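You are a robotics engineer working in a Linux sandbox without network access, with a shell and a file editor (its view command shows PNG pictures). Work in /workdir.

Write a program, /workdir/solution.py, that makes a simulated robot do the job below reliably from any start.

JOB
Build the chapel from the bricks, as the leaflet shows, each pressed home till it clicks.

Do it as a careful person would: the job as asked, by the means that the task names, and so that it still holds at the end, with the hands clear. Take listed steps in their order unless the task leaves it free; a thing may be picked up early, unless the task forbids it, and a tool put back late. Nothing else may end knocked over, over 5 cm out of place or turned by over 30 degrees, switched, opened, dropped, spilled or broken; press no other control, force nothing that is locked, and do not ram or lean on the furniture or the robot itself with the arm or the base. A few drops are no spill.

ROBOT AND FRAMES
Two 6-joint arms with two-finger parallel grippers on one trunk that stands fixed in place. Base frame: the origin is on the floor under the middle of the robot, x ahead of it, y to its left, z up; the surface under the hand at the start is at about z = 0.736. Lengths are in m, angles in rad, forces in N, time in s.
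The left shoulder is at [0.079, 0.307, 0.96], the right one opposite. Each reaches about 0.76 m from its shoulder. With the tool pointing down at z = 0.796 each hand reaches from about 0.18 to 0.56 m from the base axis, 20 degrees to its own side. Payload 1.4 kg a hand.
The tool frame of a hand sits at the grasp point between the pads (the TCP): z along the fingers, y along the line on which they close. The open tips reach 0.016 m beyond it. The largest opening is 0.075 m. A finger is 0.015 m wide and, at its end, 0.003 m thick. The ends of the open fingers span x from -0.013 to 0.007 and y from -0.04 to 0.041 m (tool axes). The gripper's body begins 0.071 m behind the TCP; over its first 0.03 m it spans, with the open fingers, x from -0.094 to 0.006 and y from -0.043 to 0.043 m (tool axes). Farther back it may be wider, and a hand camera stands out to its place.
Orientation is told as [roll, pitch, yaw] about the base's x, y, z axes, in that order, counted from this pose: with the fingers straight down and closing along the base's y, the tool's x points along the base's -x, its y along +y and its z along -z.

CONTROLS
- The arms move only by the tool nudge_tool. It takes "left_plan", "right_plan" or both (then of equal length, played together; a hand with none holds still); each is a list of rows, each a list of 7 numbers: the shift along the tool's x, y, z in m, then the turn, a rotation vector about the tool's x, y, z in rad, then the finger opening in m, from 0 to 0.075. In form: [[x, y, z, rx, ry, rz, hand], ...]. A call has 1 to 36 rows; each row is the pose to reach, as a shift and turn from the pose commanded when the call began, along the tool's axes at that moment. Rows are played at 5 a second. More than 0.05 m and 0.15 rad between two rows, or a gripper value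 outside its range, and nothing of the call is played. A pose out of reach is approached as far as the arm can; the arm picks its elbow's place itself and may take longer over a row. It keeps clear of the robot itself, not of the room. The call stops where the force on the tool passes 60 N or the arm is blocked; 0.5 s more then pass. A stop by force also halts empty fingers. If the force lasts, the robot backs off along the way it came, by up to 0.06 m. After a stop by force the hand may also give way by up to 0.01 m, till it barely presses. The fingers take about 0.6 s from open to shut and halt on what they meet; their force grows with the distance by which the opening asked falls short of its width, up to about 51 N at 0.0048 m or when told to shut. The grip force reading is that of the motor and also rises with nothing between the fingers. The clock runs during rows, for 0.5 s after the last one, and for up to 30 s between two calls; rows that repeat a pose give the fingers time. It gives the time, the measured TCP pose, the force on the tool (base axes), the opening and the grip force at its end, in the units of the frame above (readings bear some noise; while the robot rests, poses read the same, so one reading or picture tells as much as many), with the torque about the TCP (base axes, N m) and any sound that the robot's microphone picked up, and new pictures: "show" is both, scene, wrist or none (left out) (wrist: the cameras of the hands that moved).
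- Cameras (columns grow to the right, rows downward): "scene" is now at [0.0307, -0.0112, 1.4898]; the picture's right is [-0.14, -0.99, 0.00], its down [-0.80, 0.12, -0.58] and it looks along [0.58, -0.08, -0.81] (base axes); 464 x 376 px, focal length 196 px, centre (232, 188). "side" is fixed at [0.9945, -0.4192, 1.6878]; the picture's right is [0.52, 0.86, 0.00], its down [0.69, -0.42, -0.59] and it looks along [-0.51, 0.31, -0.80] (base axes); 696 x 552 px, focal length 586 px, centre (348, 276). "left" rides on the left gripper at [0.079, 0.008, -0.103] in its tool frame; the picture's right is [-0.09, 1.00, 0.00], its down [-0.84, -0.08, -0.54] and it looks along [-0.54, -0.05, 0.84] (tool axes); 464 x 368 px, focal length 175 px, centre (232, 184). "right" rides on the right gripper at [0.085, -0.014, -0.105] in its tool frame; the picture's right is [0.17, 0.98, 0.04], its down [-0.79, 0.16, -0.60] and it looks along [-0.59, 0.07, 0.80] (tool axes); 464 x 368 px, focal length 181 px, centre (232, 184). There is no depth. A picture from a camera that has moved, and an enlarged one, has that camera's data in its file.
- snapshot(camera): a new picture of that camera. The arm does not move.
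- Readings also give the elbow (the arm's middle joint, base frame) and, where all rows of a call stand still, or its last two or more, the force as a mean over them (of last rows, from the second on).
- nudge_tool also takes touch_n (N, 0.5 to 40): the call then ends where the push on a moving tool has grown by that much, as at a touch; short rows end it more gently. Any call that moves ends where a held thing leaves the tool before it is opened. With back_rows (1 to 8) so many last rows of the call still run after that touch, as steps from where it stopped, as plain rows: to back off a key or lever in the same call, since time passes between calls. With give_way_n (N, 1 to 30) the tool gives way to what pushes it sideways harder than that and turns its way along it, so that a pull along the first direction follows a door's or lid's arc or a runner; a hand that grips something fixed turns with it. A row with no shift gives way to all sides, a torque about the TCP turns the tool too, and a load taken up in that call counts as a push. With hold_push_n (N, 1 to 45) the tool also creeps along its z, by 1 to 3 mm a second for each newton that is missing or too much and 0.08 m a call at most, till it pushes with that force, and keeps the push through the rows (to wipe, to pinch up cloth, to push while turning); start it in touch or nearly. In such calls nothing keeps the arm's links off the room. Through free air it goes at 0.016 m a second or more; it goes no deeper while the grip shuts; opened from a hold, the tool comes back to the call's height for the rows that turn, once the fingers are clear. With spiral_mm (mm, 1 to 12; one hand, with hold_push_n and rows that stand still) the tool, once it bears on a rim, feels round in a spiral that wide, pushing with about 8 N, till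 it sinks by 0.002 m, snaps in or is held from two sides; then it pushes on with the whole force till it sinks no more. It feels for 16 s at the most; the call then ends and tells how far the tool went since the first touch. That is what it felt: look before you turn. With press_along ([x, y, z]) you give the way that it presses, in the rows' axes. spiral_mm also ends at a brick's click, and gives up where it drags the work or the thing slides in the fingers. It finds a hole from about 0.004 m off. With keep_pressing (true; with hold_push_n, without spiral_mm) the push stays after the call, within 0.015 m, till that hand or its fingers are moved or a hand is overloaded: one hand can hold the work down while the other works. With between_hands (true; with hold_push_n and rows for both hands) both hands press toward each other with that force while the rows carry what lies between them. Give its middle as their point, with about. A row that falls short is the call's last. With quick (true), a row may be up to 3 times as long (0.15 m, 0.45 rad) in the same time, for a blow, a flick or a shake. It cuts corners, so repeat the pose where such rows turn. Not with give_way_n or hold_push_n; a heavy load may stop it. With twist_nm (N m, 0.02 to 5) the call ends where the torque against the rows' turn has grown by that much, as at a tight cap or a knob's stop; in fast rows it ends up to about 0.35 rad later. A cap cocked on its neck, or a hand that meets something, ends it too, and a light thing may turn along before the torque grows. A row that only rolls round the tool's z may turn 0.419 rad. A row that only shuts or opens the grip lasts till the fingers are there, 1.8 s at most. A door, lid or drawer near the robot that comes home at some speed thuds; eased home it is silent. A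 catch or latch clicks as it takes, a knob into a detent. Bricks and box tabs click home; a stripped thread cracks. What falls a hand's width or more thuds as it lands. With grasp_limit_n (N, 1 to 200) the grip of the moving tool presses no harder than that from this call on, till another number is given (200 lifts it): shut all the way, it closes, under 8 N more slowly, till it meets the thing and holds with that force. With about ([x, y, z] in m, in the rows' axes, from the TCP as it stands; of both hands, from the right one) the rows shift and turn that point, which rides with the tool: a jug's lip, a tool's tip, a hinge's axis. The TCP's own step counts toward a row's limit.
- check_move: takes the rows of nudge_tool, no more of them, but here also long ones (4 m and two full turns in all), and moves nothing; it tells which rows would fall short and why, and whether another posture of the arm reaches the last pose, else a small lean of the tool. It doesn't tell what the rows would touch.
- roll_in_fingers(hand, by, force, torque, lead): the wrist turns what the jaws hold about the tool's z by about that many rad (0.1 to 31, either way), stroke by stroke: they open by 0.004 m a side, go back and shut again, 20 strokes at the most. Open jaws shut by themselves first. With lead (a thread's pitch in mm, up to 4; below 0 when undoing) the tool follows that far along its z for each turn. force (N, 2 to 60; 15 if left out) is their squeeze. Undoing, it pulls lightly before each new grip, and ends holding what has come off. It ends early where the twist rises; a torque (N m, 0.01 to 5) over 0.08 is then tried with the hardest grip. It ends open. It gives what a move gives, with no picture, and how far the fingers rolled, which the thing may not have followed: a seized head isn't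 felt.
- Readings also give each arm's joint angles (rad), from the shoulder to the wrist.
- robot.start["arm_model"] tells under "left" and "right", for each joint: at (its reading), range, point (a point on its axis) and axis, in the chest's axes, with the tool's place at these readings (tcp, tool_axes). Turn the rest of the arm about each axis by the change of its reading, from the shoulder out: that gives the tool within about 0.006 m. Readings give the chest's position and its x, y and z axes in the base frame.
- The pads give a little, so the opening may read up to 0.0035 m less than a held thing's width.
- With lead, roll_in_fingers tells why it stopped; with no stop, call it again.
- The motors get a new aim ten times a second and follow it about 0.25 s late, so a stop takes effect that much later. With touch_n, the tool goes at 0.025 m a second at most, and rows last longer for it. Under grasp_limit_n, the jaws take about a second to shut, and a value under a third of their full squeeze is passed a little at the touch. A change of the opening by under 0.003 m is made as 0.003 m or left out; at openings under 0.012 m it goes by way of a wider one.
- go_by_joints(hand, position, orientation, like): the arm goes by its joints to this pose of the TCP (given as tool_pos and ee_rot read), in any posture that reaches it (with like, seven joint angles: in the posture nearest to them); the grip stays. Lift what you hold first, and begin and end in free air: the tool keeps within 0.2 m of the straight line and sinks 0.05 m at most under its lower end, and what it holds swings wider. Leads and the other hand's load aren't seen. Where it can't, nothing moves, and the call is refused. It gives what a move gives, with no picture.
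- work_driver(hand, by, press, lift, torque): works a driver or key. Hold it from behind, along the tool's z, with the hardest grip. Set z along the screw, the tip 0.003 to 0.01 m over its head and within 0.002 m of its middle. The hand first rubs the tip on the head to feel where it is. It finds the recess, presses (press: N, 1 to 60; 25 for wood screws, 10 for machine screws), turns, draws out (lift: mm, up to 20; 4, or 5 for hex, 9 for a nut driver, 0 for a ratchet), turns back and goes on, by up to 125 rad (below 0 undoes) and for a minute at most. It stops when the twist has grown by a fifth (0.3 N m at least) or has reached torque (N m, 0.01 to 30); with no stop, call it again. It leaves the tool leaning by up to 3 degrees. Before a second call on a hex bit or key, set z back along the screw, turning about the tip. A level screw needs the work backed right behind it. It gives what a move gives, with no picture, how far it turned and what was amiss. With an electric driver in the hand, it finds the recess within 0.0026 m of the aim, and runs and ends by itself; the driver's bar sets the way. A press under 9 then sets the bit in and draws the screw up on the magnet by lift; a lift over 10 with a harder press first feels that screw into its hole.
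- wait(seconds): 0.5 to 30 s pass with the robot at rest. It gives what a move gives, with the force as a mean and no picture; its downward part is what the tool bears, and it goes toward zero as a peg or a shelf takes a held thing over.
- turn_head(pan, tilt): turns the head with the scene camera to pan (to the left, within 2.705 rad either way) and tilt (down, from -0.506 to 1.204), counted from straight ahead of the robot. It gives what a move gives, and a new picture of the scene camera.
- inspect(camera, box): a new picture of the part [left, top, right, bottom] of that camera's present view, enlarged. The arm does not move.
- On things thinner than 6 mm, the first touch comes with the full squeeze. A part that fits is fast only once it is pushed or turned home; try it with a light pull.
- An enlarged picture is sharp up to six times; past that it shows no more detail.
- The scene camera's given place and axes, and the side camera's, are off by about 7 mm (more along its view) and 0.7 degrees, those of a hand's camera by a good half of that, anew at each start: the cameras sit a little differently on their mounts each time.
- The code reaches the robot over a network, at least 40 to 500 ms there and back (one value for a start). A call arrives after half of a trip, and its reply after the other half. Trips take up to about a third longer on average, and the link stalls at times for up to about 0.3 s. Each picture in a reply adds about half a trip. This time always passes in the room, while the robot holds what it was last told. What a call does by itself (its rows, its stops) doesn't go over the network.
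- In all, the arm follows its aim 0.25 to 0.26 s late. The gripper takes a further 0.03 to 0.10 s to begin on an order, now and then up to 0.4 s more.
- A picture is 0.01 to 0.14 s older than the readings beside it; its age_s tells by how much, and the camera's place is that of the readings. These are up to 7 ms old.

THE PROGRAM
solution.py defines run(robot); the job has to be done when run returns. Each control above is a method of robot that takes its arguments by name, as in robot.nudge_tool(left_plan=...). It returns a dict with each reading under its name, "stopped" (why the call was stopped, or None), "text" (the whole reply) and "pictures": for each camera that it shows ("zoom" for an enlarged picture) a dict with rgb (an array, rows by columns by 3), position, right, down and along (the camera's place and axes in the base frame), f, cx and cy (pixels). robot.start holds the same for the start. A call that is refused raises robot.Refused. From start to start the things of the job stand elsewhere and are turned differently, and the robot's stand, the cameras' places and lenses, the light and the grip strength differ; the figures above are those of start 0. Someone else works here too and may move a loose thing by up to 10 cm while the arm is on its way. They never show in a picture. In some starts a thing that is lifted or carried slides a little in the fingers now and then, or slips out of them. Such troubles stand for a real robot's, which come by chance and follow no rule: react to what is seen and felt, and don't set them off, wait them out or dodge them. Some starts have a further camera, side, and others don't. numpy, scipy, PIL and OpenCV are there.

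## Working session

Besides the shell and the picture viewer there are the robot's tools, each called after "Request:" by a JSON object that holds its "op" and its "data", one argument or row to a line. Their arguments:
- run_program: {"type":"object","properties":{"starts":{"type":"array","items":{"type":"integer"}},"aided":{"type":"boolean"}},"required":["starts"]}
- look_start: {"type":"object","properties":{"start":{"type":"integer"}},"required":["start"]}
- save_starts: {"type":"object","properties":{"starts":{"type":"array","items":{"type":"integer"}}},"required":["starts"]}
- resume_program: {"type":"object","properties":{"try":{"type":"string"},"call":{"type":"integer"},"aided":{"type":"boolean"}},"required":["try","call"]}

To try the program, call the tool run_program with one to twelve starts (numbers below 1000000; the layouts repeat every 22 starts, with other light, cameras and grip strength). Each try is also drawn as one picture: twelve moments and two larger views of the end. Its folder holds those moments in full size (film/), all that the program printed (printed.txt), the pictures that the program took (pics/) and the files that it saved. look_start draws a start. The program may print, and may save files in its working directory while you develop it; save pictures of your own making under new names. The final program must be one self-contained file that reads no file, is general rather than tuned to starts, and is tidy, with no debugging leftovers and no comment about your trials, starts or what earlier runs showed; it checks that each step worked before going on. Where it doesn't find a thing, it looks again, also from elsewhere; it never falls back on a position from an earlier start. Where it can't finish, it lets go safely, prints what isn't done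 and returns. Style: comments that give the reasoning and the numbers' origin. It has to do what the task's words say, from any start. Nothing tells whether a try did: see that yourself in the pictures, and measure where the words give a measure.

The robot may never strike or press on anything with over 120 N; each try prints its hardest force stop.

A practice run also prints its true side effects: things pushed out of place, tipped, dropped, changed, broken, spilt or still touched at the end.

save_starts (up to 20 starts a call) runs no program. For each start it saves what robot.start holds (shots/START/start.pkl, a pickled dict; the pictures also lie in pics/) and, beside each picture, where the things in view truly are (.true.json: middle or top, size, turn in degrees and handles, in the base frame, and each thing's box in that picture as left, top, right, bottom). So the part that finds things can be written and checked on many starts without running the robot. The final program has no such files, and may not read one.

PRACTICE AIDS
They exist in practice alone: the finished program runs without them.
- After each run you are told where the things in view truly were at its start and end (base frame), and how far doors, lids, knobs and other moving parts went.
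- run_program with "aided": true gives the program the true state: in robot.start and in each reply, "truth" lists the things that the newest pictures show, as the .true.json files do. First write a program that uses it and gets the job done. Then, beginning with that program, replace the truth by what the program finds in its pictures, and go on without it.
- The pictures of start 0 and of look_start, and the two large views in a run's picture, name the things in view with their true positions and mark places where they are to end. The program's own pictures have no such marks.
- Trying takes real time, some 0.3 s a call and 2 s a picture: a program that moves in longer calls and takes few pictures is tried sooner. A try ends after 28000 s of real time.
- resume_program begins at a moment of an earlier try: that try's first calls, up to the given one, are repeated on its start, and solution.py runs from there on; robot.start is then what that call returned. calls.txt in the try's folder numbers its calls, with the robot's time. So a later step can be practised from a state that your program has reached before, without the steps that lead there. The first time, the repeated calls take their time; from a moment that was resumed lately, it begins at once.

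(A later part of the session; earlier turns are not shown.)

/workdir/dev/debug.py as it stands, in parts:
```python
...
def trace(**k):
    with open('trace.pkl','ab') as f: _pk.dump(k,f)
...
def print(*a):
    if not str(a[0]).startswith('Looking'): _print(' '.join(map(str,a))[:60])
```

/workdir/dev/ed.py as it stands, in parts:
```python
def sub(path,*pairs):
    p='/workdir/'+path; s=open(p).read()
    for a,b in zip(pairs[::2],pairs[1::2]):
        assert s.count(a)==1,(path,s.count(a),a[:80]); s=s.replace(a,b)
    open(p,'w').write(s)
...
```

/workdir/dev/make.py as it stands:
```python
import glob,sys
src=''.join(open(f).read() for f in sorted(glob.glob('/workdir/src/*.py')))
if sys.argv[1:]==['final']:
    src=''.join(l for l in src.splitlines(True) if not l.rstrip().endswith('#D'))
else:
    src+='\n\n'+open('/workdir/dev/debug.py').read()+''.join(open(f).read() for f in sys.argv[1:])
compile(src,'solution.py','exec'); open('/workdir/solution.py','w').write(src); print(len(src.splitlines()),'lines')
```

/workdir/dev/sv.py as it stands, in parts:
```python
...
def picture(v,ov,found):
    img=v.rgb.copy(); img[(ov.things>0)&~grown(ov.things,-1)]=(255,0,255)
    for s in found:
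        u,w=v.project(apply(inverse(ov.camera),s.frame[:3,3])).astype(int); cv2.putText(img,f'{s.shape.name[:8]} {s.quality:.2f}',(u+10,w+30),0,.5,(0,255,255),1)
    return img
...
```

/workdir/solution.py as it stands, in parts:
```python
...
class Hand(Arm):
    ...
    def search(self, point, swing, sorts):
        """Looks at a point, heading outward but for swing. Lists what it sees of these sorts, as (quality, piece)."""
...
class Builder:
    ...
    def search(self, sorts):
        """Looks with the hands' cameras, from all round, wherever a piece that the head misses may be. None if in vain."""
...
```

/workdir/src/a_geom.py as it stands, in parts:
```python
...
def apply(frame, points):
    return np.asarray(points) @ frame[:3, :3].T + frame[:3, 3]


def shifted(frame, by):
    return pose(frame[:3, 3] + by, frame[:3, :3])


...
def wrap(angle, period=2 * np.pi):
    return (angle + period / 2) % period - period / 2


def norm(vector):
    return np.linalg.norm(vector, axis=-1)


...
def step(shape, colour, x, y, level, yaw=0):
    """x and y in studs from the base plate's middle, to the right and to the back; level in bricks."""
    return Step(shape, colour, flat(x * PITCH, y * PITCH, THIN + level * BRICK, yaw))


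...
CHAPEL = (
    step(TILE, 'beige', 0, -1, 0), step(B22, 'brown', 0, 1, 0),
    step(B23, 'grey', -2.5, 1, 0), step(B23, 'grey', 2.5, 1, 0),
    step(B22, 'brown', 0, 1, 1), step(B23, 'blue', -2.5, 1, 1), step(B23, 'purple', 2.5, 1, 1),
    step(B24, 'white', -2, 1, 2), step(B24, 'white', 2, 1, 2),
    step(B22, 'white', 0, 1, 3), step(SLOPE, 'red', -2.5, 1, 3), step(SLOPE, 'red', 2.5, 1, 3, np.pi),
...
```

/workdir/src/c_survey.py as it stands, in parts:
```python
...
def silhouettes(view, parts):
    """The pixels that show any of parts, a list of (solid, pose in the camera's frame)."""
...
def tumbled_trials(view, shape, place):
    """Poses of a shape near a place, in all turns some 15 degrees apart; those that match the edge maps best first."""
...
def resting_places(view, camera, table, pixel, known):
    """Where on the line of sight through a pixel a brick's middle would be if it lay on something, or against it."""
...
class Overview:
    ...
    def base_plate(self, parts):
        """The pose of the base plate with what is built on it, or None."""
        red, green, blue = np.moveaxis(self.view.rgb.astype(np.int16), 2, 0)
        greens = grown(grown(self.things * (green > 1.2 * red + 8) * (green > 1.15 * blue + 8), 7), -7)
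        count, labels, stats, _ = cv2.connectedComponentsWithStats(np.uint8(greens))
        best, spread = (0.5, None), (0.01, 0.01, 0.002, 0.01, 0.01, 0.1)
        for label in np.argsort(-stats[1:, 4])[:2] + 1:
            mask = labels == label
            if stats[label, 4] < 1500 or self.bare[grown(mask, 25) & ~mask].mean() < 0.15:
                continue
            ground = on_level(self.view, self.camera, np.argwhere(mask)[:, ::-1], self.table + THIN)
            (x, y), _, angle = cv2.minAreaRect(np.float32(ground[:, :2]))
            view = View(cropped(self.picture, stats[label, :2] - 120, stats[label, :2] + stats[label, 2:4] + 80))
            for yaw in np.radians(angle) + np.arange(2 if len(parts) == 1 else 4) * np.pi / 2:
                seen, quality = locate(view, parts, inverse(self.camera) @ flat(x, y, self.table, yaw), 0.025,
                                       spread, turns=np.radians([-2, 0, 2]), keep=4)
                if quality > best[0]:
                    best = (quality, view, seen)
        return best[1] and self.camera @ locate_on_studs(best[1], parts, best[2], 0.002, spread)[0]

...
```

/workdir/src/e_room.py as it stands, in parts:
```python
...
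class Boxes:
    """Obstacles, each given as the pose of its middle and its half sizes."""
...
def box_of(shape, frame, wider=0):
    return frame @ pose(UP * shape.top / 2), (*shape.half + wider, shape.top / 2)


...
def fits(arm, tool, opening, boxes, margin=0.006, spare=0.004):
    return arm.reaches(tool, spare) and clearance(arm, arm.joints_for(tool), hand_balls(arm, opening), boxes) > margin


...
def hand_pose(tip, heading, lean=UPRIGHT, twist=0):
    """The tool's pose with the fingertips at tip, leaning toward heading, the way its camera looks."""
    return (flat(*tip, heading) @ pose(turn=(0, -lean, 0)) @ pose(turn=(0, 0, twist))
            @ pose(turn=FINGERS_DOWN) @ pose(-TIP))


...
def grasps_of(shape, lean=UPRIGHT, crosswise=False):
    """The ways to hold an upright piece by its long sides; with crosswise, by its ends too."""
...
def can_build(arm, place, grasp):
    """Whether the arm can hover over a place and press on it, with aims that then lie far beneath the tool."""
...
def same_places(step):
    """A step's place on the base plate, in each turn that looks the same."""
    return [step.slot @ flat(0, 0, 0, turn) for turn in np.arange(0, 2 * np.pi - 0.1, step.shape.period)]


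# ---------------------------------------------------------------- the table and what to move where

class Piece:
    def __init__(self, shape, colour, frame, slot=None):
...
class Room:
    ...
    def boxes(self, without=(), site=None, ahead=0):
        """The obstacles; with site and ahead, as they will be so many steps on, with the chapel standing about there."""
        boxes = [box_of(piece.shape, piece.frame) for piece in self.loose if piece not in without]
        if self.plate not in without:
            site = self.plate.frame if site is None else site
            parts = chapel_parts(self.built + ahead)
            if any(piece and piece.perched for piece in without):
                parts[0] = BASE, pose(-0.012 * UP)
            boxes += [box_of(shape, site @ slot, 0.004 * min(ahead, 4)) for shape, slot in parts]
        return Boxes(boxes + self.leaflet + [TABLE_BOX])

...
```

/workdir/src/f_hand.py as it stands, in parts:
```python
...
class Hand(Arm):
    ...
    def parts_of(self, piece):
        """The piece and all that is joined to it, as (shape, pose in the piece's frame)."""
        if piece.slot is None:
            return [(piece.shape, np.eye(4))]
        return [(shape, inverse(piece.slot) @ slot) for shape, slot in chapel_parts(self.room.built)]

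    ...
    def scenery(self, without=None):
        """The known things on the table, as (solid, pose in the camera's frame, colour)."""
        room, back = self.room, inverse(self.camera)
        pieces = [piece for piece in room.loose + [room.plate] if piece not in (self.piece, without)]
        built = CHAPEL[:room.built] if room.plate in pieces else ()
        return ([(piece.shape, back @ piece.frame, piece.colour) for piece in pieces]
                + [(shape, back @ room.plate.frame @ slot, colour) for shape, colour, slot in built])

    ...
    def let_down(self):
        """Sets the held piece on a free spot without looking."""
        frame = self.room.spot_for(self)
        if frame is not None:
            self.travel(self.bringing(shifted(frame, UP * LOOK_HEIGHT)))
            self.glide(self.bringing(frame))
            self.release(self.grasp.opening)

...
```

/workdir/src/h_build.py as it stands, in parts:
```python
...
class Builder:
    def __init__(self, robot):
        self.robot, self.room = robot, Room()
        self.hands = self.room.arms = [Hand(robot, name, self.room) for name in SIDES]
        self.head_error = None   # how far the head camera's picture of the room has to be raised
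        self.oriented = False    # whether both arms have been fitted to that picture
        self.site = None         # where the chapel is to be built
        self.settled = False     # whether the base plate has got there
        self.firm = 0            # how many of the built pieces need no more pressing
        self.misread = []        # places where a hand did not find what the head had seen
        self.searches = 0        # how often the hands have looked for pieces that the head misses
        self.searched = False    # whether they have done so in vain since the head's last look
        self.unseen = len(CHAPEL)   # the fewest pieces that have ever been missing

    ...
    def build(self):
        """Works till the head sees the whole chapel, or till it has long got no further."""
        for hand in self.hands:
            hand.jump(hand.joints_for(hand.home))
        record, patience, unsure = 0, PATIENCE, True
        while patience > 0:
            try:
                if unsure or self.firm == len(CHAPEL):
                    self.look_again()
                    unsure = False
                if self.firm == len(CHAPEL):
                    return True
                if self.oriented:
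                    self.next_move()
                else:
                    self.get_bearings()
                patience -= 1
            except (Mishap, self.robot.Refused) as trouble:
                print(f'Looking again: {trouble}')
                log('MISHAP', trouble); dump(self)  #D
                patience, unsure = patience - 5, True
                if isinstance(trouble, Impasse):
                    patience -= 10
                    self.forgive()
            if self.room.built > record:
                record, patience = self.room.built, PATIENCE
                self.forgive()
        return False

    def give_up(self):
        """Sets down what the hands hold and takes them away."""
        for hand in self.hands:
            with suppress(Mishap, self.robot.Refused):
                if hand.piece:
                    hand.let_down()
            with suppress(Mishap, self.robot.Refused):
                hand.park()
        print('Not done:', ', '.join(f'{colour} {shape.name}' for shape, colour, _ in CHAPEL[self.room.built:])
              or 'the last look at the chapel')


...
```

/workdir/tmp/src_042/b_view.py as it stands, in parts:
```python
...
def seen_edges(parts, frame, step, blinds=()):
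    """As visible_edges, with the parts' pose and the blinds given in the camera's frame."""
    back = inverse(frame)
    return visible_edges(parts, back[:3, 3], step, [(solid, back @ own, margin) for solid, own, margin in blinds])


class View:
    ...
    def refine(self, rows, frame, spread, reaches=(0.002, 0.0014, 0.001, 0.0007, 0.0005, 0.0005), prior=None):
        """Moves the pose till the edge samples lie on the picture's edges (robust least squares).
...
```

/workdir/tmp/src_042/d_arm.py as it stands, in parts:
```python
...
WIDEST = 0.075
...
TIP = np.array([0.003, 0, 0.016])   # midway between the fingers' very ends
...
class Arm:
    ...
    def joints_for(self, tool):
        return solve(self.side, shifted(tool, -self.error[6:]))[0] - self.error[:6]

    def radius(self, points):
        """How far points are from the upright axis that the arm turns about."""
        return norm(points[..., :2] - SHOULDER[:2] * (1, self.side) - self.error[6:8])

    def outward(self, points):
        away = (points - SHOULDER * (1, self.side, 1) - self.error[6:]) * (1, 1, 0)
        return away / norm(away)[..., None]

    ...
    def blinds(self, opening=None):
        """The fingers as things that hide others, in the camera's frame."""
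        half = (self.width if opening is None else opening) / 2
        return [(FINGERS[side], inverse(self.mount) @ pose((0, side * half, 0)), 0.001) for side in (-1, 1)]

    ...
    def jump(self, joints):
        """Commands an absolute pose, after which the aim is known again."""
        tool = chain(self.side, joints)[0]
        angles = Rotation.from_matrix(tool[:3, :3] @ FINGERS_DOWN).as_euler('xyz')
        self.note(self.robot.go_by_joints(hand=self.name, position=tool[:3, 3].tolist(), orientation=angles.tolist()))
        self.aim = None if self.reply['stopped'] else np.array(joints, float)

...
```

```bash
cd /workdir && awk '{n=substr($1,2,3)+0} n>=359&&n<=401' runs/043_start79/trace.txt | grep peck | sed 's/.*\] \[\([^]]*\)\] q.*moved/\1 m/;s/  */ /g' | tr '\n' ';'; python3 - <<'E'
import pickle,glob,numpy as np
np.set_printoptions(precision=2,suppress=True)
def load(f):
    out=[]
    with open(f,'rb') as h:
        while True:
            try: out.append(pickle.load(h))
            except EOFError: return out
A=[];N={}
for f in sorted(glob.glob('/workdir/runs/036*/trace.pkl')+glob.glob('/workdir/runs/04[23]*/trace.pkl')):
    P=[t for t in load(f) if t['kind']=='peck']
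    for t in P: N.setdefault(t['step'],{}).setdefault(f,0); N[t['step']][f]+=1
    for a,b in zip(P,P[1:]):
        if b['n']==a['n']+1 and a['n']>=2:
            u=a['slant'][:2]/np.linalg.norm(a['slant'][:2]); v=np.array([-u[1],u[0]])
            A.append([a['p'][:2]@u,a['p'][:2]@v,b['p'][:2]@u,b['p'][:2]@v,a['n']/1e3,b['moving'][0]/1e3])
A=np.array(A)*1e3
for lo,hi in((2,4),(4,8),(8,50)):
    S=A[(A[:,4]>=lo)&(A[:,4]<hi)]
    print('\n',lo,len(S),S[:,:4].std(0),'slope',[round(S[:,k]@S[:,k+2]/(S[:,k]@S[:,k]),2) for k in(0,1)],end='')
print({k+1:round(np.mean(list(v.values())),1).item() for k,v in N.items()})
E
```

```text
-2.42 0.2 4.6 m [0.1 1.8 0.1] ;-1.09 -0.19 4.6 m [-0. -0.3 0. ] ;-1.92 -0.71 4.67 m [0.3 0.4 0.1] ;-1.29 1.42 4.53 m [ 0.1 -0.1 -0.1] ; 1.03 -1.05 4.58 m [-0.7 -0.7 -0.1] ;-2.9 0.42 4.55 m [1. 0.8 0.1] ;1.64 2.65 4.58 m [-0.6 -0.5 -0.1] ;-0.51 0.19 4.51 m [0.5 0.2 0. ] ;-1.97 -4.4 4.64 m [1.1 1.9 0.2] ;-0.09 1.34 4.48 m [-0.1 -0.1 -0. ] ; 1.22 -0.34 4.51 m [-0.5 -0.1 -0. ] ;-0.07 0.59 4.47 m [-0.6 -0.5 -0.1] ;-2.11 -0.67 4.63 m [0.9 1.3 0.2] ;-1.77 3.52 4.46 m [-0.2 -0.2 -0. ] ; 1.07 -0.46 4.61 m [0.1 0.4 0. ] ;1.78 0.28 4.67 m [-1.1 -1.1 -0.2] ;-0.59 -3.29 4.49 m [1.3 1.1 0.2] ;-0.8 1.58 4.47 m [-0.1 0. -0. ] ;1.63 1.45 4.6 m [-0.7 -0.7 -0.1] ;-0.18 -2.43 4.46 m [0.4 0.5 0.1] ;-0.57 3.24 4.42 m [-0.2 -0.3 -0.1] ;-0.21 -0.76 4.51 m [0.5 0.6 0.1] ;1.41 1.07 4.6 m [-0.7 -0.4 -0.1] ;-0.43 -1.96 4.49 m [0.8 0.5 0.1] ;-0.03 0.98 4.46 m [-0.1 -0.1 -0. ] ;1.48 0.19 4.61 m [ 0. -0.3 0. ] ; 1.13 -0.82 4.63 m [-0. 0.1 0. ] ;-0.38 -1.96 4.6 m [ 0.3 0.1 -0. ] ;0.18 1.13 4.48 m [-0.3 -0.1 -0. ] ;0.73 1.91 4.44 m [-0.1 -0.1 -0. ] ; 0.2 -1.75 4.67 m [-1.1 -0.7 -0.1] ;-1.46 -0.01 4.45 m [1.3 0.7 0.1] ;0.98 0.31 4.64 m [-0.4 0.1 0. ] ;0.71 0.99 4.5 m [-0.2 -0.1 -0.1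] ;-2.53 -0.02 4.49 m [0.4 0.1 0.1] ; 1.28 -0.95 4.59 m [-0.2 -0.2 -0. ] ;-0.53 0.01 4.35 m [0.4 0.4 0. ] ;
 2 378 [1.23 1.44 0.98 1.09] slope [np.float64(0.24), np.float64(0.2)]
 4 311 [1.25 1.26 1.17 1.09] slope [np.float64(0.04), np.float64(0.04)]
 8 155 [1.47 1.18 1.45 1.01] slope [np.float64(-0.32), np.float64(0.03)]{1: 5.7, 2: 5.7, 3: 4.4, 4: 5.8, 5: 6.1, 6: 5.2, 7: 5.1, 8: 6.1, 9: 4.8, 10: 4.8, 11: 4.3, 12: 4.8, 13: 4.9, 14: 6.7, 15: 5.7, 16: 3.9, 17: 6.3, 18: 7.1}
```

```bash
cd /workdir && python3 dev/make.py final && python3 - <<'E'
import ast,re,collections
s=open('/workdir/solution.py').read(); t=ast.parse(s)
loads=collections.Counter(); defs=set(); stores=set()
for n in ast.walk(t):
    if isinstance(n,ast.Name): (loads.update([n.id]) if isinstance(n.ctx,ast.Load) else stores.add(n.id))
    elif isinstance(n,ast.Attribute): (loads.update([n.attr]) if isinstance(n.ctx,ast.Load) else stores.add(n.attr))
    elif isinstance(n,(ast.FunctionDef,ast.ClassDef)): defs.add(n.name)
    elif isinstance(n,(ast.Import,ast.ImportFrom)): defs|={(a.asname or a.name) for a in n.names}
print('unused',[d for d in defs|stores if not loads[d]])
for f in ast.walk(t):
    if isinstance(f,ast.FunctionDef):
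        used={n.id for n in ast.walk(f) if isinstance(n,ast.Name) and isinstance(n.ctx,ast.Load)}
        st={n.id for n in ast.walk(f) if isinstance(n,ast.Name) and isinstance(n.ctx,ast.Store)}|{a.arg for a in f.args.args}
        if st-used-{'_','self'}: print(f.name,st-used-{'_','self'})
import builtins
names={n.id for n in ast.walk(t) if isinstance(n,ast.Name)}; args={a.arg for a in ast.walk(t) if isinstance(a,ast.arg)}|{h.name for h in ast.walk(t) if isinstance(h,ast.ExceptHandler)}
print('undefined',[n for n in names if n not in defs|stores|args and not hasattr(builtins,n)])
print('long',[(i+1,len(l)) for i,l in enumerate(s.split('\n')) if len(l)>130])
print([l.strip()[:110] for l in s.split('\n') if re.search(r'\b(log|shot|trace|keep|dump|open|print)\(',l) and 'np.log' not in l])
print([l.strip()[:140] for l in s.split('\n') if re.search(r'(#|""").*\b(trial|start \d|earlier|runs showed|tested|debug|found by|measured)\b',l)])
E
sed -n 1,76p solution.py
```

```text
2590 lines
unused ['wrap', '_']
base_plate {'count'}
undefined []
long [(816, 137), (818, 133), (857, 132), (1456, 131), (1649, 134), (1655, 137), (1673, 131), (1801, 144), (2014, 139), (2327, 133)]
["print(f'Looking again: {trouble}')", "print('Not done:', ', '.join(f'{colour} {shape.name}' for shape, colour, _ in CHAPEL[self.room.built:])", "print('The chapel is built.')"]
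['"""How far the fingers\' lowest corner lies below TIP, as found by touching the table."""', 'self.measured = None   # that pose, and how well it fitted, when it was last measured in full', 'self.rests = []      # the heights measured while the piece rested on top of the studs']
from collections import namedtuple
from contextlib import contextmanager, suppress
from copy import copy
from itertools import islice, product

import cv2
import numpy as np
from scipy.optimize import linear_sum_assignment
from scipy.spatial import ConvexHull
from scipy.spatial.transform import Rotation

cv2.setNumThreads(1)
UP = np.array([0.0, 0.0, 1.0])


# ---------------------------------------------------------------- poses (4 x 4 matrices)

def pose(position=(0, 0, 0), turn=(0, 0, 0)):
    """A pose from a place and a rotation vector or matrix."""
    out = np.eye(4)
    turn = np.asarray(turn, float)
    out[:3, :3] = turn if turn.ndim == 2 else cv2.Rodrigues(turn)[0]
    out[:3, 3] = position
    return out


def flat(x, y, z, yaw):
    return pose((x, y, z), (0, 0, yaw))


def inverse(frame):
    return pose(-frame[:3, :3].T @ frame[:3, 3], frame[:3, :3].T)


def apply(frame, points):
    return np.asarray(points) @ frame[:3, :3].T + frame[:3, 3]


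def shifted(frame, by):
    return pose(frame[:3, 3] + by, frame[:3, :3])


def turn_of(frame):
    return Rotation.from_matrix(frame[:3, :3]).as_rotvec()


def yaw_of(frame):
    return np.arctan2(frame[1, 0], frame[0, 0])


def wrap(angle, period=2 * np.pi):
    return (angle + period / 2) % period - period / 2


def norm(vector):
    return np.linalg.norm(vector, axis=-1)


def levelled(frame):
    return flat(*frame[:3, 3], yaw_of(frame))


def tilt_of(frame):
    return np.arccos(np.clip(frame[2, 2], -1, 1))


# ---------------------------------------------------------------- the bricks

# Measured on the bricks: twice the size of the common small ones, with hollow studs.
PITCH, BRICK, THIN = 0.016, 0.0192, 0.0064
STUD_RADIUS, HOLE_RADIUS, STUD_HEIGHT = 0.0047, 0.003, 0.0041
PLAY = 0.0001        # each side lies this far inside the stud grid
SLOPE_LIP = 0.0068   # height of a roof brick's low end
WALL, TUBE_RADIUS, PIN_RADIUS = 0.003, 0.0065, 0.0032   # of the hollow underside
```

```bash
cd /workdir && sed -n '288,470p' src/e_room.py; grep -n "wrap(" dev/*.py tmp/t6.py | wc -l
```

```text
    def ways_to_press(self, piece, newest):
        """The arms and poses, handiest first, that put the shut fingertips on a part of the chapel."""
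        higher = [box_of(shape, self.plate.frame @ slot) for shape, slot in chapel_parts(self.built)
                  if slot[2, 3] + shape.height > piece.slot[2, 3] + piece.shape.height + 0.001]
        boxes = Boxes(higher + [box_of(other.shape, other.frame) for other in self.loose] + self.leaflet + [TABLE_BOX])
        # The tower leaves no room over a sloped brick's studs; the pads do not slip on its slope.
        point = (-PITCH / 2, 0, (BRICK + SLOPE_LIP) / 2) if piece.shape.sloped and not newest else piece.shape.crown
        grasps = [Grasp(shifted(grasp.hand, point - apply(grasp.hand, TIP)), 0, 0, grasp.lean)
                  for grasp in grasps_of(piece.shape, crosswise=not newest)]
        ways = [(arm, grasp) for arm, grasp in product(self.arms, grasps)
                if can_build(arm, piece.frame, grasp) and can_take(arm, piece.frame, grasp, boxes)]
        return sorted(ways, key=lambda way: (way[0].is_parked(), abs(way[0].joints_for(piece.frame @ way[1].hand)[5])))

    def at_its_turn(self, piece, site):
        """The step that a piece is for, and the obstacles as they will be then."""
        queue = self.queue()
        turn = queue.index(piece)
        return CHAPEL[self.built + turn], self.boxes(queue[:turn + 1], site, turn)

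    def is_handy(self, piece, site):
        step, boxes = self.at_its_turn(piece, site)
        return piece.shape is step.shape and not piece.perched and any(self.direct(piece.frame, step, site, boxes))

    def holds(self, piece, frame, boxes):
        """The ways, as (arm, grasp), to take a piece that lies at frame just to carry it; upright and by its middle first."""
        arms = sorted((arm for arm in self.arms if arm.radius(frame[:3, 3]) < 0.74), key=lambda arm: arm.radius(frame[:3, 3]))
        for end, lean, arm in product((0, 1, -1), CARRY_LEANS, arms):
            if end and (piece is self.plate or lean > 0.6):
                continue
            grasps = (chapel_grasps(self.built, lean) if piece is self.plate else
                      grasps_of(piece.shape, lean, True) if piece.shape in RESTS else fallen_grasps(piece.shape, lean))
            grasps = [toward_end(piece.shape, grasp, end) for grasp in sorted(grasps, key=lambda grasp: grasp.width)]
            for grasp in grasps + [grasp._replace(opening=grasp.width + 0.01) for grasp in grasps]:
                if can_take(arm, frame, grasp, boxes):
                    yield arm, grasp

    def crowding(self, piece):
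        """The chapel's loose pieces that lie too near this one for a finger to pass; the nearest first."""
        gaps = {other: norm((other.frame - piece.frame)[:2, 3]) - other.shape.radius - piece.shape.radius
                for other in self.queue() if other not in (None, piece)}
        return sorted((other for other in gaps if gaps[other] < 0.015), key=gaps.get)

    def free_spots(self, piece, site):
        """Places on the table with room about them, the best for setting this piece down first."""
        spots = np.array(list(product(np.arange(0.24, 0.58, 0.02), np.arange(-0.64, 0.65, 0.02), [TABLE])))
        spots = spots[[cv2.pointPolygonTest(self.outline, (x, y), True) > 0.08 for x, y, _ in spots]]
        room = np.min([norm(spots - other.frame[:3, 3]) - other.shape.radius for other in self.loose if other is not piece]
                      + [norm(spots - point) - 0.025 for point in self.unknown]
                      + [off_plate(frame, spots) - 0.01 for frame in (site, self.plate.frame)], axis=0) - piece.shape.radius
        radius = np.min([arm.radius(spots) for arm in self.arms], axis=0)
        cost = (norm(spots - piece.frame[:3, 3]) + 5 * np.maximum(0.05 - room, 0)
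                + 2 * np.maximum(0.17 - norm(spots - site[:3, 3]), 0) + 2 * np.maximum(np.abs(radius - 0.38) - 0.07, 0))
        return spots[[k for k in np.argsort(cost) if room[k] > 0.022 and 0.24 < radius[k] < 0.51]]

    def righting(self, piece, site):
        """(arm, grasp, pose) that gives a fallen piece a quarter turn, or else carries it to where that can be done. Or None."""
        boxes, spots = self.boxes([piece]), self.free_spots(piece, site)
        turning = [grasp for lean in TURN_LEANS for grasp in fallen_grasps(piece.shape, lean, True)]
        turning.sort(key=lambda grasp: grasp.turned[0].top)   # the lower it stands, the surer

        def landings(arm, grasp):
            frames = (facing(arm, grasp, spot, swing) for spot in spots[arm.radius(spots) < 0.51][:60] for swing in SWINGS)
            return (frame for frame in frames if all(can_take(arm, frame @ off, grasp, boxes) for off in ASTRAY))

        def turns(frame):
            return ((arm, grasp, end) for arm, grasp, end in plans if can_take(arm, frame, grasp, boxes))

        arms = sorted(self.arms, key=lambda arm: arm.radius(piece.frame[:3, 3]))
        plans = [(arm, grasp, end) for grasp, arm in product(turning, arms) for end in islice(landings(arm, grasp.turned[1]), 1)]
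        for plan in turns(piece.frame):
            return plan
        for arm, grasp in islice(self.holds(piece, piece.frame, boxes), 5):
            for frame in landings(arm, grasp):
                if all(any(turns(frame @ off)) for off in ASTRAY):
                    return arm, grasp, frame
        return None

    def detour(self, piece, site):
        """(arm, grasp, pose) that carries a piece to where it is handy for building; None if there is none."""
        if piece.shape not in RESTS:
            return self.righting(piece, site)
        now = self.boxes([piece])
        step, then = self.at_its_turn(piece, site)
        holds = list(islice(self.holds(piece, piece.frame, now), 5))
        builders = [arm for arm in self.arms if any(can_build(arm, site @ slot, grasp) for slot in same_places(step)
                                                    for grasp in grasps_of(step.shape))]
        spots = [spot for spot in self.free_spots(piece, site) if any(arm.radius(spot) < 0.51 for arm in builders)]
        for spot, (arm, grasp), swing in product(spots[:60], holds, SWINGS):
            frame = facing(arm, grasp, spot, swing)
            # The piece will not come down just there, so the spot has to serve a little off as well.
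            if can_take(arm, frame, grasp, now) and all(any(self.direct(frame @ off, step, site, then)) for off in ASTRAY):
                return arm, grasp, frame
        return None

    def strokes(self, piece, arm):
        """Straight shifts over the table that bring a piece nearer or into the open; the best first."""
        others = Boxes([box_of(other.shape, other.frame) for other in self.loose + [self.plate] if other is not piece] + self.leaflet)
        points, inward, ranked = carried(piece.frame, underside(piece.shape)), -arm.outward(piece.frame[:3, 3]), []
        for length, bend in product((0.05, 0.08, 0.12), np.radians(np.arange(-120, 121, 20))):
            stroke = length * flat(0, 0, 0, bend)[:3, :3] @ inward
            gaps = [others.gap(points + (*stroke * share, 0)) for share in np.linspace(0, 1, 11)]
            end = piece.frame[:3, 3] + stroke
            if min(gaps) >= min(gaps[0], 0.012) and gaps[-1] > 0.025 and cv2.pointPolygonTest(self.outline, tuple(end[:2]), True) > 0.06:
                # A narrow brick tips over unless it is drawn lengthwise.
                tipping = abs(stroke @ piece.frame[:3, 1]) * (piece.shape.half[1] < PITCH / 2)
                ranked.append((max(arm.radius(end), 0.6) - min(gaps[-1], 0.05) + 0.2 * length + 0.7 * tipping, stroke))
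        return [stroke for _, stroke in sorted(ranked, key=lambda entry: entry[0])]

    def rake(self, piece):
        """(arm, hand, stroke) that draws a piece along with the shut fingertips on its top; None if there is none.

        Leaning by over 50 degrees, the hand would set its camera on the table. Rolled onto its side it
        can lean further, which adds 5 cm to its reach, but it cannot grasp then.
        """
        boxes, shape = self.boxes([piece]), piece.shape
        top = apply(piece.frame, shape.crown)
        options = [(arm, stroke) for arm in self.arms if arm.radius(top) < 0.79 for stroke in self.strokes(piece, arm)[:4]]
        # Pressed beyond its middle, the piece is less apt to tip toward the robot.
        for beyond, (arm, stroke) in product((0.4 * shape.half.min(), 0, -0.005, -0.01), options):
            outward = arm.outward(top)
            for lean, twist, swing in product(np.radians([40, 50, 55, 60, 65]), np.radians([90, -90, 70, -70]), (0.25, -0.2, 0.7)):
                tool = hand_pose(top + beyond * outward, np.arctan2(outward[1], outward[0]) + swing * np.sign(twist), lean, twist)
                shifts = [0.025 * UP] + [stroke * share for share in np.linspace(0, 1, 6)]
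                if all(fits(arm, shifted(tool, by), 0, boxes, 0.008, spare=0.002) for by in shifts):
                    return arm, inverse(piece.frame) @ tool, stroke
        return None

    def spot_for(self, arm):
        """Any free pose on the table to which the arm can bring the piece that it holds; None if there is none."""
        if arm.piece is self.plate and not self.in_the_way(self.plate.frame, 0.004):
            return self.plate.frame
        boxes = self.boxes([arm.piece])
        for spot, swing in product(self.free_spots(arm.piece, self.plate.frame), SWINGS):
            frame = facing(arm, arm.grasp, spot, swing)
            if can_take(arm, frame, arm.grasp, boxes):
                return frame
        return None

    def in_the_way(self, site, margin=0.016):
        return [piece for piece in self.loose
                if off_plate(site, np.pad(footprint(piece.shape, piece.frame), ((0, 0), (0, 1)))).min() < margin]

    def suits(self, site, which=any):
        """Whether any, or all, of the arms can do each of the remaining steps with the base plate at site."""
        return all(which(any(can_build(arm, site @ slot, grasp) for slot in same_places(step) for grasp in grasps_of(step.shape))
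                         for arm in self.arms) for step in CHAPEL[self.built:][::-1])

    def plate_carry(self, site):
        """(arm, grasp, pose) that carries the base plate to site, once that is cleared. Or None."""
        boxes = self.boxes([self.plate] + self.in_the_way(site))
        ways_round = (site,) if self.built else (site, site @ flat(0, 0, 0, np.pi))
        return next(((arm, grasp, frame) for arm, grasp in self.holds(self.plate, self.plate.frame, boxes)
                     for frame in ways_round if can_take(arm, frame, grasp, boxes)), None)

    def choose_site(self):
        """Where to build: if possible within reach of both arms, so that no piece has to be handed over."""
        here, wanted = self.plate.frame, self.queue()
        # Both arms reach all of a chapel that faces the robot from some 0.31 to 0.39 m ahead.
        best, ranked = flat(0.345, 0, TABLE, -np.pi / 2), [(0, here)]
        for x, y, turn in product(np.arange(-0.015, 0.1, 0.015), np.arange(-0.3, 0.31, 0.02), np.radians(np.arange(-45, 46, 15))):
            site = shifted(best, (x, y, 0)) @ flat(0, 0, 0, turn + np.pi * (self.built > 0 and here[1, 0] > 0))
            blocking = self.in_the_way(site)
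            inside = min(cv2.pointPolygonTest(self.outline, tuple(corner), True) for corner in footprint(BASE, site))
            if inside > 0.02 and all(piece in wanted for piece in blocking):   # spare bricks stay where they are
                ranked.append((1 + len(blocking) + 15 * np.hypot(x, y) + abs(turn), site))
        sites = [site for _, site in sorted(ranked, key=lambda entry: entry[0])]
        drifts = [flat(x, y, 0, 0) for x, y in product((-0.011, 0.011), repeat=2)]   # building drags the plate about
        for which, site in product((all, any), sites[:500]):
            if all(self.suits(drift @ site, which) for drift in drifts) and (site is here or self.plate_carry(site)):
                return site
        return None


# How far from its aim a thing may come to lie when it is set down.
ASTRAY = (flat(0.005, 0.005, 0, 0.06), flat(-0.005, -0.005, 0, -0.06))


def off_plate(site, points):
    """How far points lie outside the base plate's outline, if it were at site."""
    return (np.abs(apply(inverse(site), points)[:, :2]) - BASE.half).max(axis=1)
2
```

```bash
cd /workdir && grep -nH '.\{127,\}' src/*.py | grep -v '#D$'; sed -n 1,6p dev/lib.py; head -c 100 src/a_geom.py; grep -n "wrap(" dev/*.py tmp/t6.py | cut -c1-60
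```

```text
src/c_survey.py:186:    return [seen for seen in sightings if seen.quality > 0.62 and (seen.shape in RESTS or seen.quality > 0.7 and seen.worth > 35)]
src/c_survey.py:307:                own.append(((scores.max() - 0.2) * np.sqrt(len(rows)), shifted(frame, np.append(shift * place[2] / view.f, 0))))
src/c_survey.py:358:        for frame in sum((tumbled_trials(masked, shape, place)[:24] for place in resting_places(view, camera, table, pixel, known)), []):
src/c_survey.py:360:                frame = view.refine(seen_edges([(shape, np.eye(4))], frame, 0.0015, fingers), frame, [0.01] * 3 + [0.2] * 3, reaches)
src/c_survey.py:399:        """What lies on the table outside the mask hidden. Bricks have bare table about them; the pictures on the leaflet do not."""
src/c_survey.py:417:        lines = [flat(*border[a], np.arctan2(*(border[b] - border[a])[1::-1]) - np.pi / 2) for a, b in np.sort(pairs)[:, ::-1]]
src/e_room.py:191:    sight = np.pad(np.linspace(arm.mount[:3, 3], 0.3 * arm.mount[:3, 3], 12), ((0, 0), (0, 1)))   # the camera has to see the piece
src/e_room.py:343:        """(arm, grasp, pose) that gives a fallen piece a quarter turn, or else carries it to where that can be done. Or None."""
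src/e_room.py:356:        plans = [(arm, grasp, end) for grasp, arm in product(turning, arms) for end in islice(landings(arm, grasp.turned[1]), 1)]
src/e_room.py:384:        others = Boxes([box_of(other.shape, other.frame) for other in self.loose + [self.plate] if other is not piece] + self.leaflet)
src/e_room.py:390:            if min(gaps) >= min(gaps[0], 0.012) and gaps[-1] > 0.025 and cv2.pointPolygonTest(self.outline, tuple(end[:2]), True) > 0.06:
src/e_room.py:408:            for lean, twist, swing in product(np.radians([40, 50, 55, 60, 65]), np.radians([90, -90, 70, -70]), (0.25, -0.2, 0.7)):
src/e_room.py:409:                tool = hand_pose(top + beyond * outward, np.arctan2(outward[1], outward[0]) + swing * np.sign(twist), lean, twist)
src/e_room.py:432:        return all(which(any(can_build(arm, site @ slot, grasp) for slot in same_places(step) for grasp in grasps_of(step.shape))
src/e_room.py:447:        for x, y, turn in product(np.arange(-0.015, 0.1, 0.015), np.arange(-0.3, 0.31, 0.02), np.radians(np.arange(-45, 46, 15))):
src/f_hand.py:69:            tool = next((tool for tool in tools if self.radius(tool[:3, 3]) < 0.46 and fits(self, tool, WIDEST, self.room.boxes(), 0.02)), None)
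src/f_hand.py:296:        hidden = silhouettes(view, self.scenery() + self.blinds() + [(part, self.held @ slot) for part, slot in self.parts_of(self.piece)])
src/g_fit.py:264:        without, with_it = (chapel_support(view, seen @ inverse(self.slot), count, hand.blinds()) for count in (built - 1, built))
src/h_build.py:34:        boxes = [middle + scale * np.array([u - 232, v - 188, u + 232, v + 188]) for v in (-55, 313) for u in (-684, -228, 228, 684)]
src/h_build.py:213:        blocking = [piece for piece in queue if piece and (piece.perched or not self.settled and piece in room.in_the_way(site))]
import glob,sys,pickle
sys.path.insert(0,'/workdir/dev')
for _f in sorted(glob.glob('/workdir/src/*.py')): exec(compile(open(_f).read(),_f,'exec'),globals())
from mont import mont
np.set_printoptions(precision=4,suppress=True,linewidth=170)
def draw(v,rows,frame,img=None,s=2,col=(255,255,0)):
from collections import namedtuple
from contextlib import contextmanager, suppress
from copy import dev/exp1.py:75:        if abs(wrap(hh-yaw_of(plate)))>1: slo
dev/expbase.py:78:        s.slot=slot@flat(0,0,0,np.pi) if a
```

```bash
cd /workdir && python3 - <<'E'
import sys; sys.path.insert(0,'dev')
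from ed import *
sub('src/a_geom.py','from collections import namedtuple\n','''"""Builds the leaflet's chapel from the bricks on the table.

The head camera finds the base plate and every brick by fitting their edges. The plate is carried to
where both arms reach it, and bricks that lie too far off or have fallen over are fetched or righted.
Each piece is then taken, set on its studs and pressed till it clicks. The arms' readings are several
millimetres off, so the hand's camera steers all of this: it sees the piece and its place in one picture.
Whenever a check fails, the hands lift clear, the head looks at the table again and the plan is made anew.

Lengths are in m, angles in rad and forces in N, unless a comment says otherwise.
"""
from collections import namedtuple
''','''def wrap(angle, period=2 * np.pi):
    return (angle + period / 2) % period - period / 2


''','')
sub('src/c_survey.py',
'''    return [seen for seen in sightings if seen.quality > 0.62 and (seen''','''    return [seen for seen in sightings
            if seen.quality > 0.62 and (seen''',
'''np.sqrt(len(rows)), shifted(frame, np.append(shift * place''','''np.sqrt(len(rows)),
                            shifted(frame, np.append(shift * place''',
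'''        for frame in sum((tumbled_trials(masked, shape, place)[:24] for place in resting_places(view, camera, table, pixel, known)), []):''',
'''        places = resting_places(view, camera, table, pixel, known)
        for frame in [frame for place in places for frame in tumbled_trials(masked, shape, place)[:24]]:''',
'''                frame = view.refine(seen_edges([(shape, np.eye(4))], frame, 0.0015, fingers), frame, [0.01] * 3 + [0.2] * 3, reaches)''',
'''                rows = seen_edges([(shape, np.eye(4))], frame, 0.0015, fingers)
                frame = view.refine(rows, frame, [0.01] * 3 + [0.2] * 3, reaches)''',
'''What lies on the table outside the mask hidden. Bricks have bare table about them; the pictures on the leaflet do not.''',
'''What lies on the table outside the mask hidden. Bricks have bare table about them; printed ones do not.''',
''' - np.pi / 2) for a, b in np.sort(pairs)''',''' - np.pi / 2)
                 for a, b in np.sort(pairs)''',
'''        count, labels, stats, _ = cv2.connectedComponentsWithStats(np.uint8(greens))''','''        _, labels, stats, _ = cv2.connectedComponentsWithStats(np.uint8(greens))''')
sub('src/e_room.py',
'''    sight = np.pad(np.linspace(arm.mount[:3, 3], 0.3 * arm.mount[:3, 3], 12), ((0, 0), (0, 1)))   # the camera has to see the piece
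''','''    # The hand has to fit, and its camera's line of sight to the piece has to be free.
    sight = np.pad(np.linspace(arm.mount[:3, 3], 0.3 * arm.mount[:3, 3], 12), ((0, 0), (0, 1)))
''',
'a quarter turn, or else carries it to where that can be done. Or None.','a quarter turn, or carries it to where it can be turned. Or None.',
'product(turning, arms) for end in','product(turning, arms)\n                 for end in',
'''        others = Boxes([box_of(other.shape, other.frame) for other in self.loose + [self.plate] if other is not piece] + self.leaflet)''',
'''        others = Boxes([box_of(other.shape, other.frame) for other in self.loose + [self.plate] if other is not piece]
                       + self.leaflet)''',
'''            if min(gaps) >= min(gaps[0], 0.012) and gaps[-1] > 0.025 and cv2.pointPolygonTest(self.outline, tuple(end[:2]), True) > 0.06:''',
'''            from_edge = cv2.pointPolygonTest(self.outline, tuple(end[:2]), True)
            if min(gaps) >= min(gaps[0], 0.012) and gaps[-1] > 0.025 and from_edge > 0.06:''',
'''            for lean, twist, swing in product(np.radians([40, 50, 55, 60, 65]), np.radians([90, -90, 70, -70]), (0.25, -0.2, 0.7)):
                tool = hand_pose(top + beyond * outward, np.arctan2(outward[1], outward[0]) + swing * np.sign(twist), lean, twist)''',
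'''            for lean, twist, swing in product(leans, twists, (0.25, -0.2, 0.7)):
                heading = np.arctan2(outward[1], outward[0]) + swing * np.sign(twist)
                tool = hand_pose(top + beyond * outward, heading, lean, twist)''',
'''        top = apply(piece.frame, shape.crown)
''','''        top = apply(piece.frame, shape.crown)
        leans, twists = np.radians([40, 50, 55, 60, 65]), np.radians([90, -90, 70, -70])
''',
'''        return all(which(any(can_build(arm, site @ slot, grasp) for slot in same_places(step) for grasp in grasps_of(step.shape))
                         for arm in self.arms) for step in CHAPEL[self.built:][::-1])''',
'''        return all(which(can_do(arm, step, site) for arm in self.arms) for step in CHAPEL[self.built:][::-1])''',
'''        builders = [arm for arm in self.arms if any(can_build(arm, site @ slot, grasp) for slot in same_places(step)
                                                    for grasp in grasps_of(step.shape))]''','''        builders = [arm for arm in self.arms if can_do(arm, step, site)]''',
'''

# ---------------------------------------------------------------- the table and what''','''

def can_do(arm, step, site):
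    return any(can_build(arm, site @ slot, grasp) for slot in same_places(step) for grasp in grasps_of(step.shape))


# ---------------------------------------------------------------- the table and what''',
'''        for x, y, turn in product(np.arange(-0.015, 0.1, 0.015), np.arange(-0.3, 0.31, 0.02), np.radians(np.arange(-45, 46, 15))):''',
'''        turns = np.radians(np.arange(-45, 46, 15))
        for x, y, turn in product(np.arange(-0.015, 0.1, 0.015), np.arange(-0.3, 0.31, 0.02), turns):''',
'        if self.plate not in without:\n','        if self.plate not in without and self.plate.frame is not None:\n',
"lies below TIP, as found by touching the table.","lies below TIP; their ends are 8 mm wide.")
sub('src/f_hand.py',
'''            tool = next((tool for tool in tools if self.radius(tool[:3, 3]) < 0.46 and fits(self, tool, WIDEST, self.room.boxes(), 0.02)), None)''',
'''            tool = next((tool for tool in tools
                         if self.radius(tool[:3, 3]) < 0.46 and fits(self, tool, WIDEST, self.room.boxes(), 0.02)), None)''',
'''        hidden = silhouettes(view, self.scenery() + self.blinds() + [(part, self.held @ slot) for part, slot in self.parts_of(self.piece)])''',
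'''        load = [(part, self.held @ slot) for part, slot in self.parts_of(self.piece)]
        hidden = silhouettes(view, self.scenery() + self.blinds() + load)''')
sub('src/g_fit.py','count, hand.blinds()) for count in (built - 1, built))','count, hand.blinds())\n                            for count in (built - 1, built))')
sub('src/h_build.py','v + 188]) for v in','v + 188])\n                 for v in',
'[piece for piece in queue if piece and (piece.perched','[piece for piece in queue\n                    if piece and (piece.perched',
'''            hand.jump(hand.joints_for(hand.home))
''','''            with suppress(self.robot.Refused):   # the survey then parks it by rows
                hand.jump(hand.joints_for(hand.home))
''',
'except (Mishap, self.robot.Refused) as trouble:','except self.setbacks as trouble:',
'''            with suppress(Mishap, self.robot.Refused):
                if hand.piece:
                    hand.let_down()
            with suppress(Mishap, self.robot.Refused):
''','''            with suppress(*self.setbacks):
                if hand.piece:
                    hand.let_down()
            with suppress(*self.setbacks):
''',
'''        self.head_error = None ''','''        # A picture that shows nothing of what was expected can also leave a fit without any data.
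        self.setbacks = Mishap, robot.Refused, ValueError, IndexError, cv2.error
        self.head_error = None ''')
E
python3 dev/make.py final; timeout 500 python3 dev/sim.py n "[0]" "range(0,22,4)" | tail -5; sed -n '60,200p' src/b_view.py | grep -c .; sed -n 1,60p src/b_view.py
```

```text
2618 lines
119


# ---------------------------------------------------------------- fitting shapes to pictures

def visible_edges(parts, eye, step, blinds=()):
    """The edge samples of parts, a list of (shape, pose), that the eye can see.

    blinds are further (solid, pose, margin) that only hide things. Column 8 numbers the part.
    """
    blocks = []
    for index, (shape, frame) in enumerate(parts):
        rows = shape.outline(apply(inverse(frame), eye), step)
        rows[:, :3] = apply(frame, rows[:, :3])
        rows[:, 3:6] = rows[:, 3:6] @ frame[:3, :3].T
        blocks.append(np.column_stack([rows, np.full(len(rows), index)]))
    rows = np.vstack(blocks)
    for index, (shape, frame) in enumerate(parts if len(parts) > 1 else ()):
        local, local_eye = apply(inverse(frame), rows[:, :3]), apply(inverse(frame), eye)
        hidden = shape.hides(local_eye, local) | shape.studs_hide(local_eye, local)
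        rows = rows[~hidden | (rows[:, 8] == index)]
    for solid, frame, margin in blinds:
        back = inverse(frame)
        rows = rows[~solid.hides(apply(back, eye), apply(back, rows[:, :3]), margin)]
    return rows


def seen_edges(parts, frame, step, blinds=()):
    """As visible_edges, with the parts' pose and the blinds given in the camera's frame."""
    back = inverse(frame)
    return visible_edges(parts, back[:3, 3], step, [(solid, back @ own, margin) for solid, own, margin in blinds])


class View:
    """A picture with its pinhole camera. Poses that its methods take are in the camera's frame."""

    DIRECTIONS = 16

    def __init__(self, picture):
        self.rgb = picture['rgb']
        self.f = picture['f']
        self.centre = np.array([picture['cx'], picture['cy']]) - 0.5   # pixel centres at whole numbers
        axes = np.column_stack([picture['right'], picture['down'], picture['along']])
        self.frame = pose(picture['position'], Rotation.from_matrix(axes).as_matrix())
        self.size = np.array(self.rgb.shape[1::-1])
        self.mask = np.ones(self.rgb.shape[:2], bool)   # where the search sees edges
        self._slopes = {}

    def within(self, mask):
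        view = copy(self)
        view.mask, view._slopes = mask, {}
        return view

    def project(self, points):
        return self.f * points[..., :2] / np.maximum(points[..., 2:], 1e-3) + self.centre

    def ray(self, pixel):
        plane = (np.asarray(pixel) - self.centre) / self.f
        return np.concatenate([plane, np.ones_like(plane[..., :1])], axis=-1)

    def inside(self, pixels, border=2):
```

```bash
cd /workdir && wc -l solution.py && mkdir -p tmp && cp -r src tmp/src_final && cp solution.py tmp/solution_final_v1.py && md5sum solution.py && sed -n 1,140p solution.py
```

```text
2618 solution.py
66ca3d784dc5b426051bb75cda54aeb0  solution.py
"""Builds the leaflet's chapel from the bricks on the table.

The head camera finds the base plate and every brick by fitting their edges. The plate is carried to
where both arms reach it, and bricks that lie too far off or have fallen over are fetched or righted.
Each piece is then taken, set on its studs and pressed till it clicks. The arms' readings are several
millimetres off, so the hand's camera steers all of this: it sees the piece and its place in one picture.
Whenever a check fails, the hands lift clear, the head looks at the table again and the plan is made anew.

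Lengths are in m, angles in rad and forces in N, unless a comment says otherwise.
"""
from collections import namedtuple
from contextlib import contextmanager, suppress
from copy import copy
from itertools import islice, product

import cv2
import numpy as np
from scipy.optimize import linear_sum_assignment
from scipy.spatial import ConvexHull
from scipy.spatial.transform import Rotation

cv2.setNumThreads(1)
UP = np.array([0.0, 0.0, 1.0])


# ---------------------------------------------------------------- poses (4 x 4 matrices)

def pose(position=(0, 0, 0), turn=(0, 0, 0)):
    """A pose from a place and a rotation vector or matrix."""
    out = np.eye(4)
    turn = np.asarray(turn, float)
    out[:3, :3] = turn if turn.ndim == 2 else cv2.Rodrigues(turn)[0]
    out[:3, 3] = position
    return out


def flat(x, y, z, yaw):
    return pose((x, y, z), (0, 0, yaw))


def inverse(frame):
    return pose(-frame[:3, :3].T @ frame[:3, 3], frame[:3, :3].T)


def apply(frame, points):
    return np.asarray(points) @ frame[:3, :3].T + frame[:3, 3]


def shifted(frame, by):
    return pose(frame[:3, 3] + by, frame[:3, :3])


def turn_of(frame):
    return Rotation.from_matrix(frame[:3, :3]).as_rotvec()


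def yaw_of(frame):
    return np.arctan2(frame[1, 0], frame[0, 0])


def norm(vector):
    return np.linalg.norm(vector, axis=-1)


def levelled(frame):
    return flat(*frame[:3, 3], yaw_of(frame))


def tilt_of(frame):
    return np.arccos(np.clip(frame[2, 2], -1, 1))


# ---------------------------------------------------------------- the bricks

# Measured on the bricks: twice the size of the common small ones, with hollow studs.
PITCH, BRICK, THIN = 0.016, 0.0192, 0.0064
STUD_RADIUS, HOLE_RADIUS, STUD_HEIGHT = 0.0047, 0.003, 0.0041
PLAY = 0.0001        # each side lies this far inside the stud grid
SLOPE_LIP = 0.0068   # height of a roof brick's low end
WALL, TUBE_RADIUS, PIN_RADIUS = 0.003, 0.0065, 0.0032   # of the hollow underside


class Solid:
    """A convex body: its corners, face planes and the edges between the faces."""

    studs = np.zeros((0, 3))

    def __init__(self, corners):
        self.corners = np.array(corners, float)
        planes = np.unique(ConvexHull(self.corners).equations.round(7) + 0.0, axis=0)
        self.normals, self.offsets = planes[:, :3], planes[:, 3]
        on_face = np.abs(self.corners @ self.normals.T + self.offsets) < 1e-6
        self.faces = [np.flatnonzero(column) for column in on_face.T]
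        self.edges = []
        for a in range(len(self.corners)):
            for b in range(a):
                shared = np.flatnonzero(on_face[a] & on_face[b])
                if len(shared) == 2:
                    self.edges.append((a, b, *shared))

    def holds(self, points, margin=0):
        return (points @ self.normals.T + self.offsets < margin).all(axis=1)

    def hides(self, eye, points, margin=-0.0003):
        """Which points are behind the body, grown by margin, as seen from eye."""
        start = self.normals @ eye + self.offsets - margin
        rate = (points - eye) @ self.normals.T
        with np.errstate(divide='ignore', invalid='ignore'):
            cross = -start / rate
        enter = np.where(rate < 0, cross, 0).max(axis=1)
        leave = np.where(rate >= 0, cross, 1).min(axis=1)
        return enter < np.minimum(leave, 1)


def line(a, b, step, sign=0, weight=1.0):
    """Samples of a straight edge: rows of point, tangent, sign and weight.

    The sign is 1 where the picture is brighter to the right of the tangent, -1 for the left, 0 for either.
    """
    along = np.subtract(b, a)
    count = max(1, round(norm(along) / step))
    rows = np.empty((count, 8))
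    rows[:, :3] = a + np.outer((np.arange(count) + 0.5) / count, along)
    rows[:, 3:] = *along / norm(along), sign, weight
    return rows


def rings(middles, radius, step, sign=0):
    """As line, for level circles that run anticlockwise as seen from above."""
    count = max(8, round(2 * np.pi * radius / step))
    angle = np.arange(count) * 2 * np.pi / count
    ring = np.zeros((count, 8))
    ring[:, 0], ring[:, 1] = radius * np.cos(angle), radius * np.sin(angle)
    ring[:, 3], ring[:, 4], ring[:, 6], ring[:, 7] = -np.sin(angle), np.cos(angle), sign, 1.0
    return (ring + np.pad(middles, ((0, 0), (0, 5)))[:, None]).reshape(-1, 8)


def grid(long, wide, height):
    return np.array([((i - (long - 1) / 2) * PITCH, (j - (wide - 1) / 2) * PITCH, height)
                     for i in range(long) for j in range(wide)])
```

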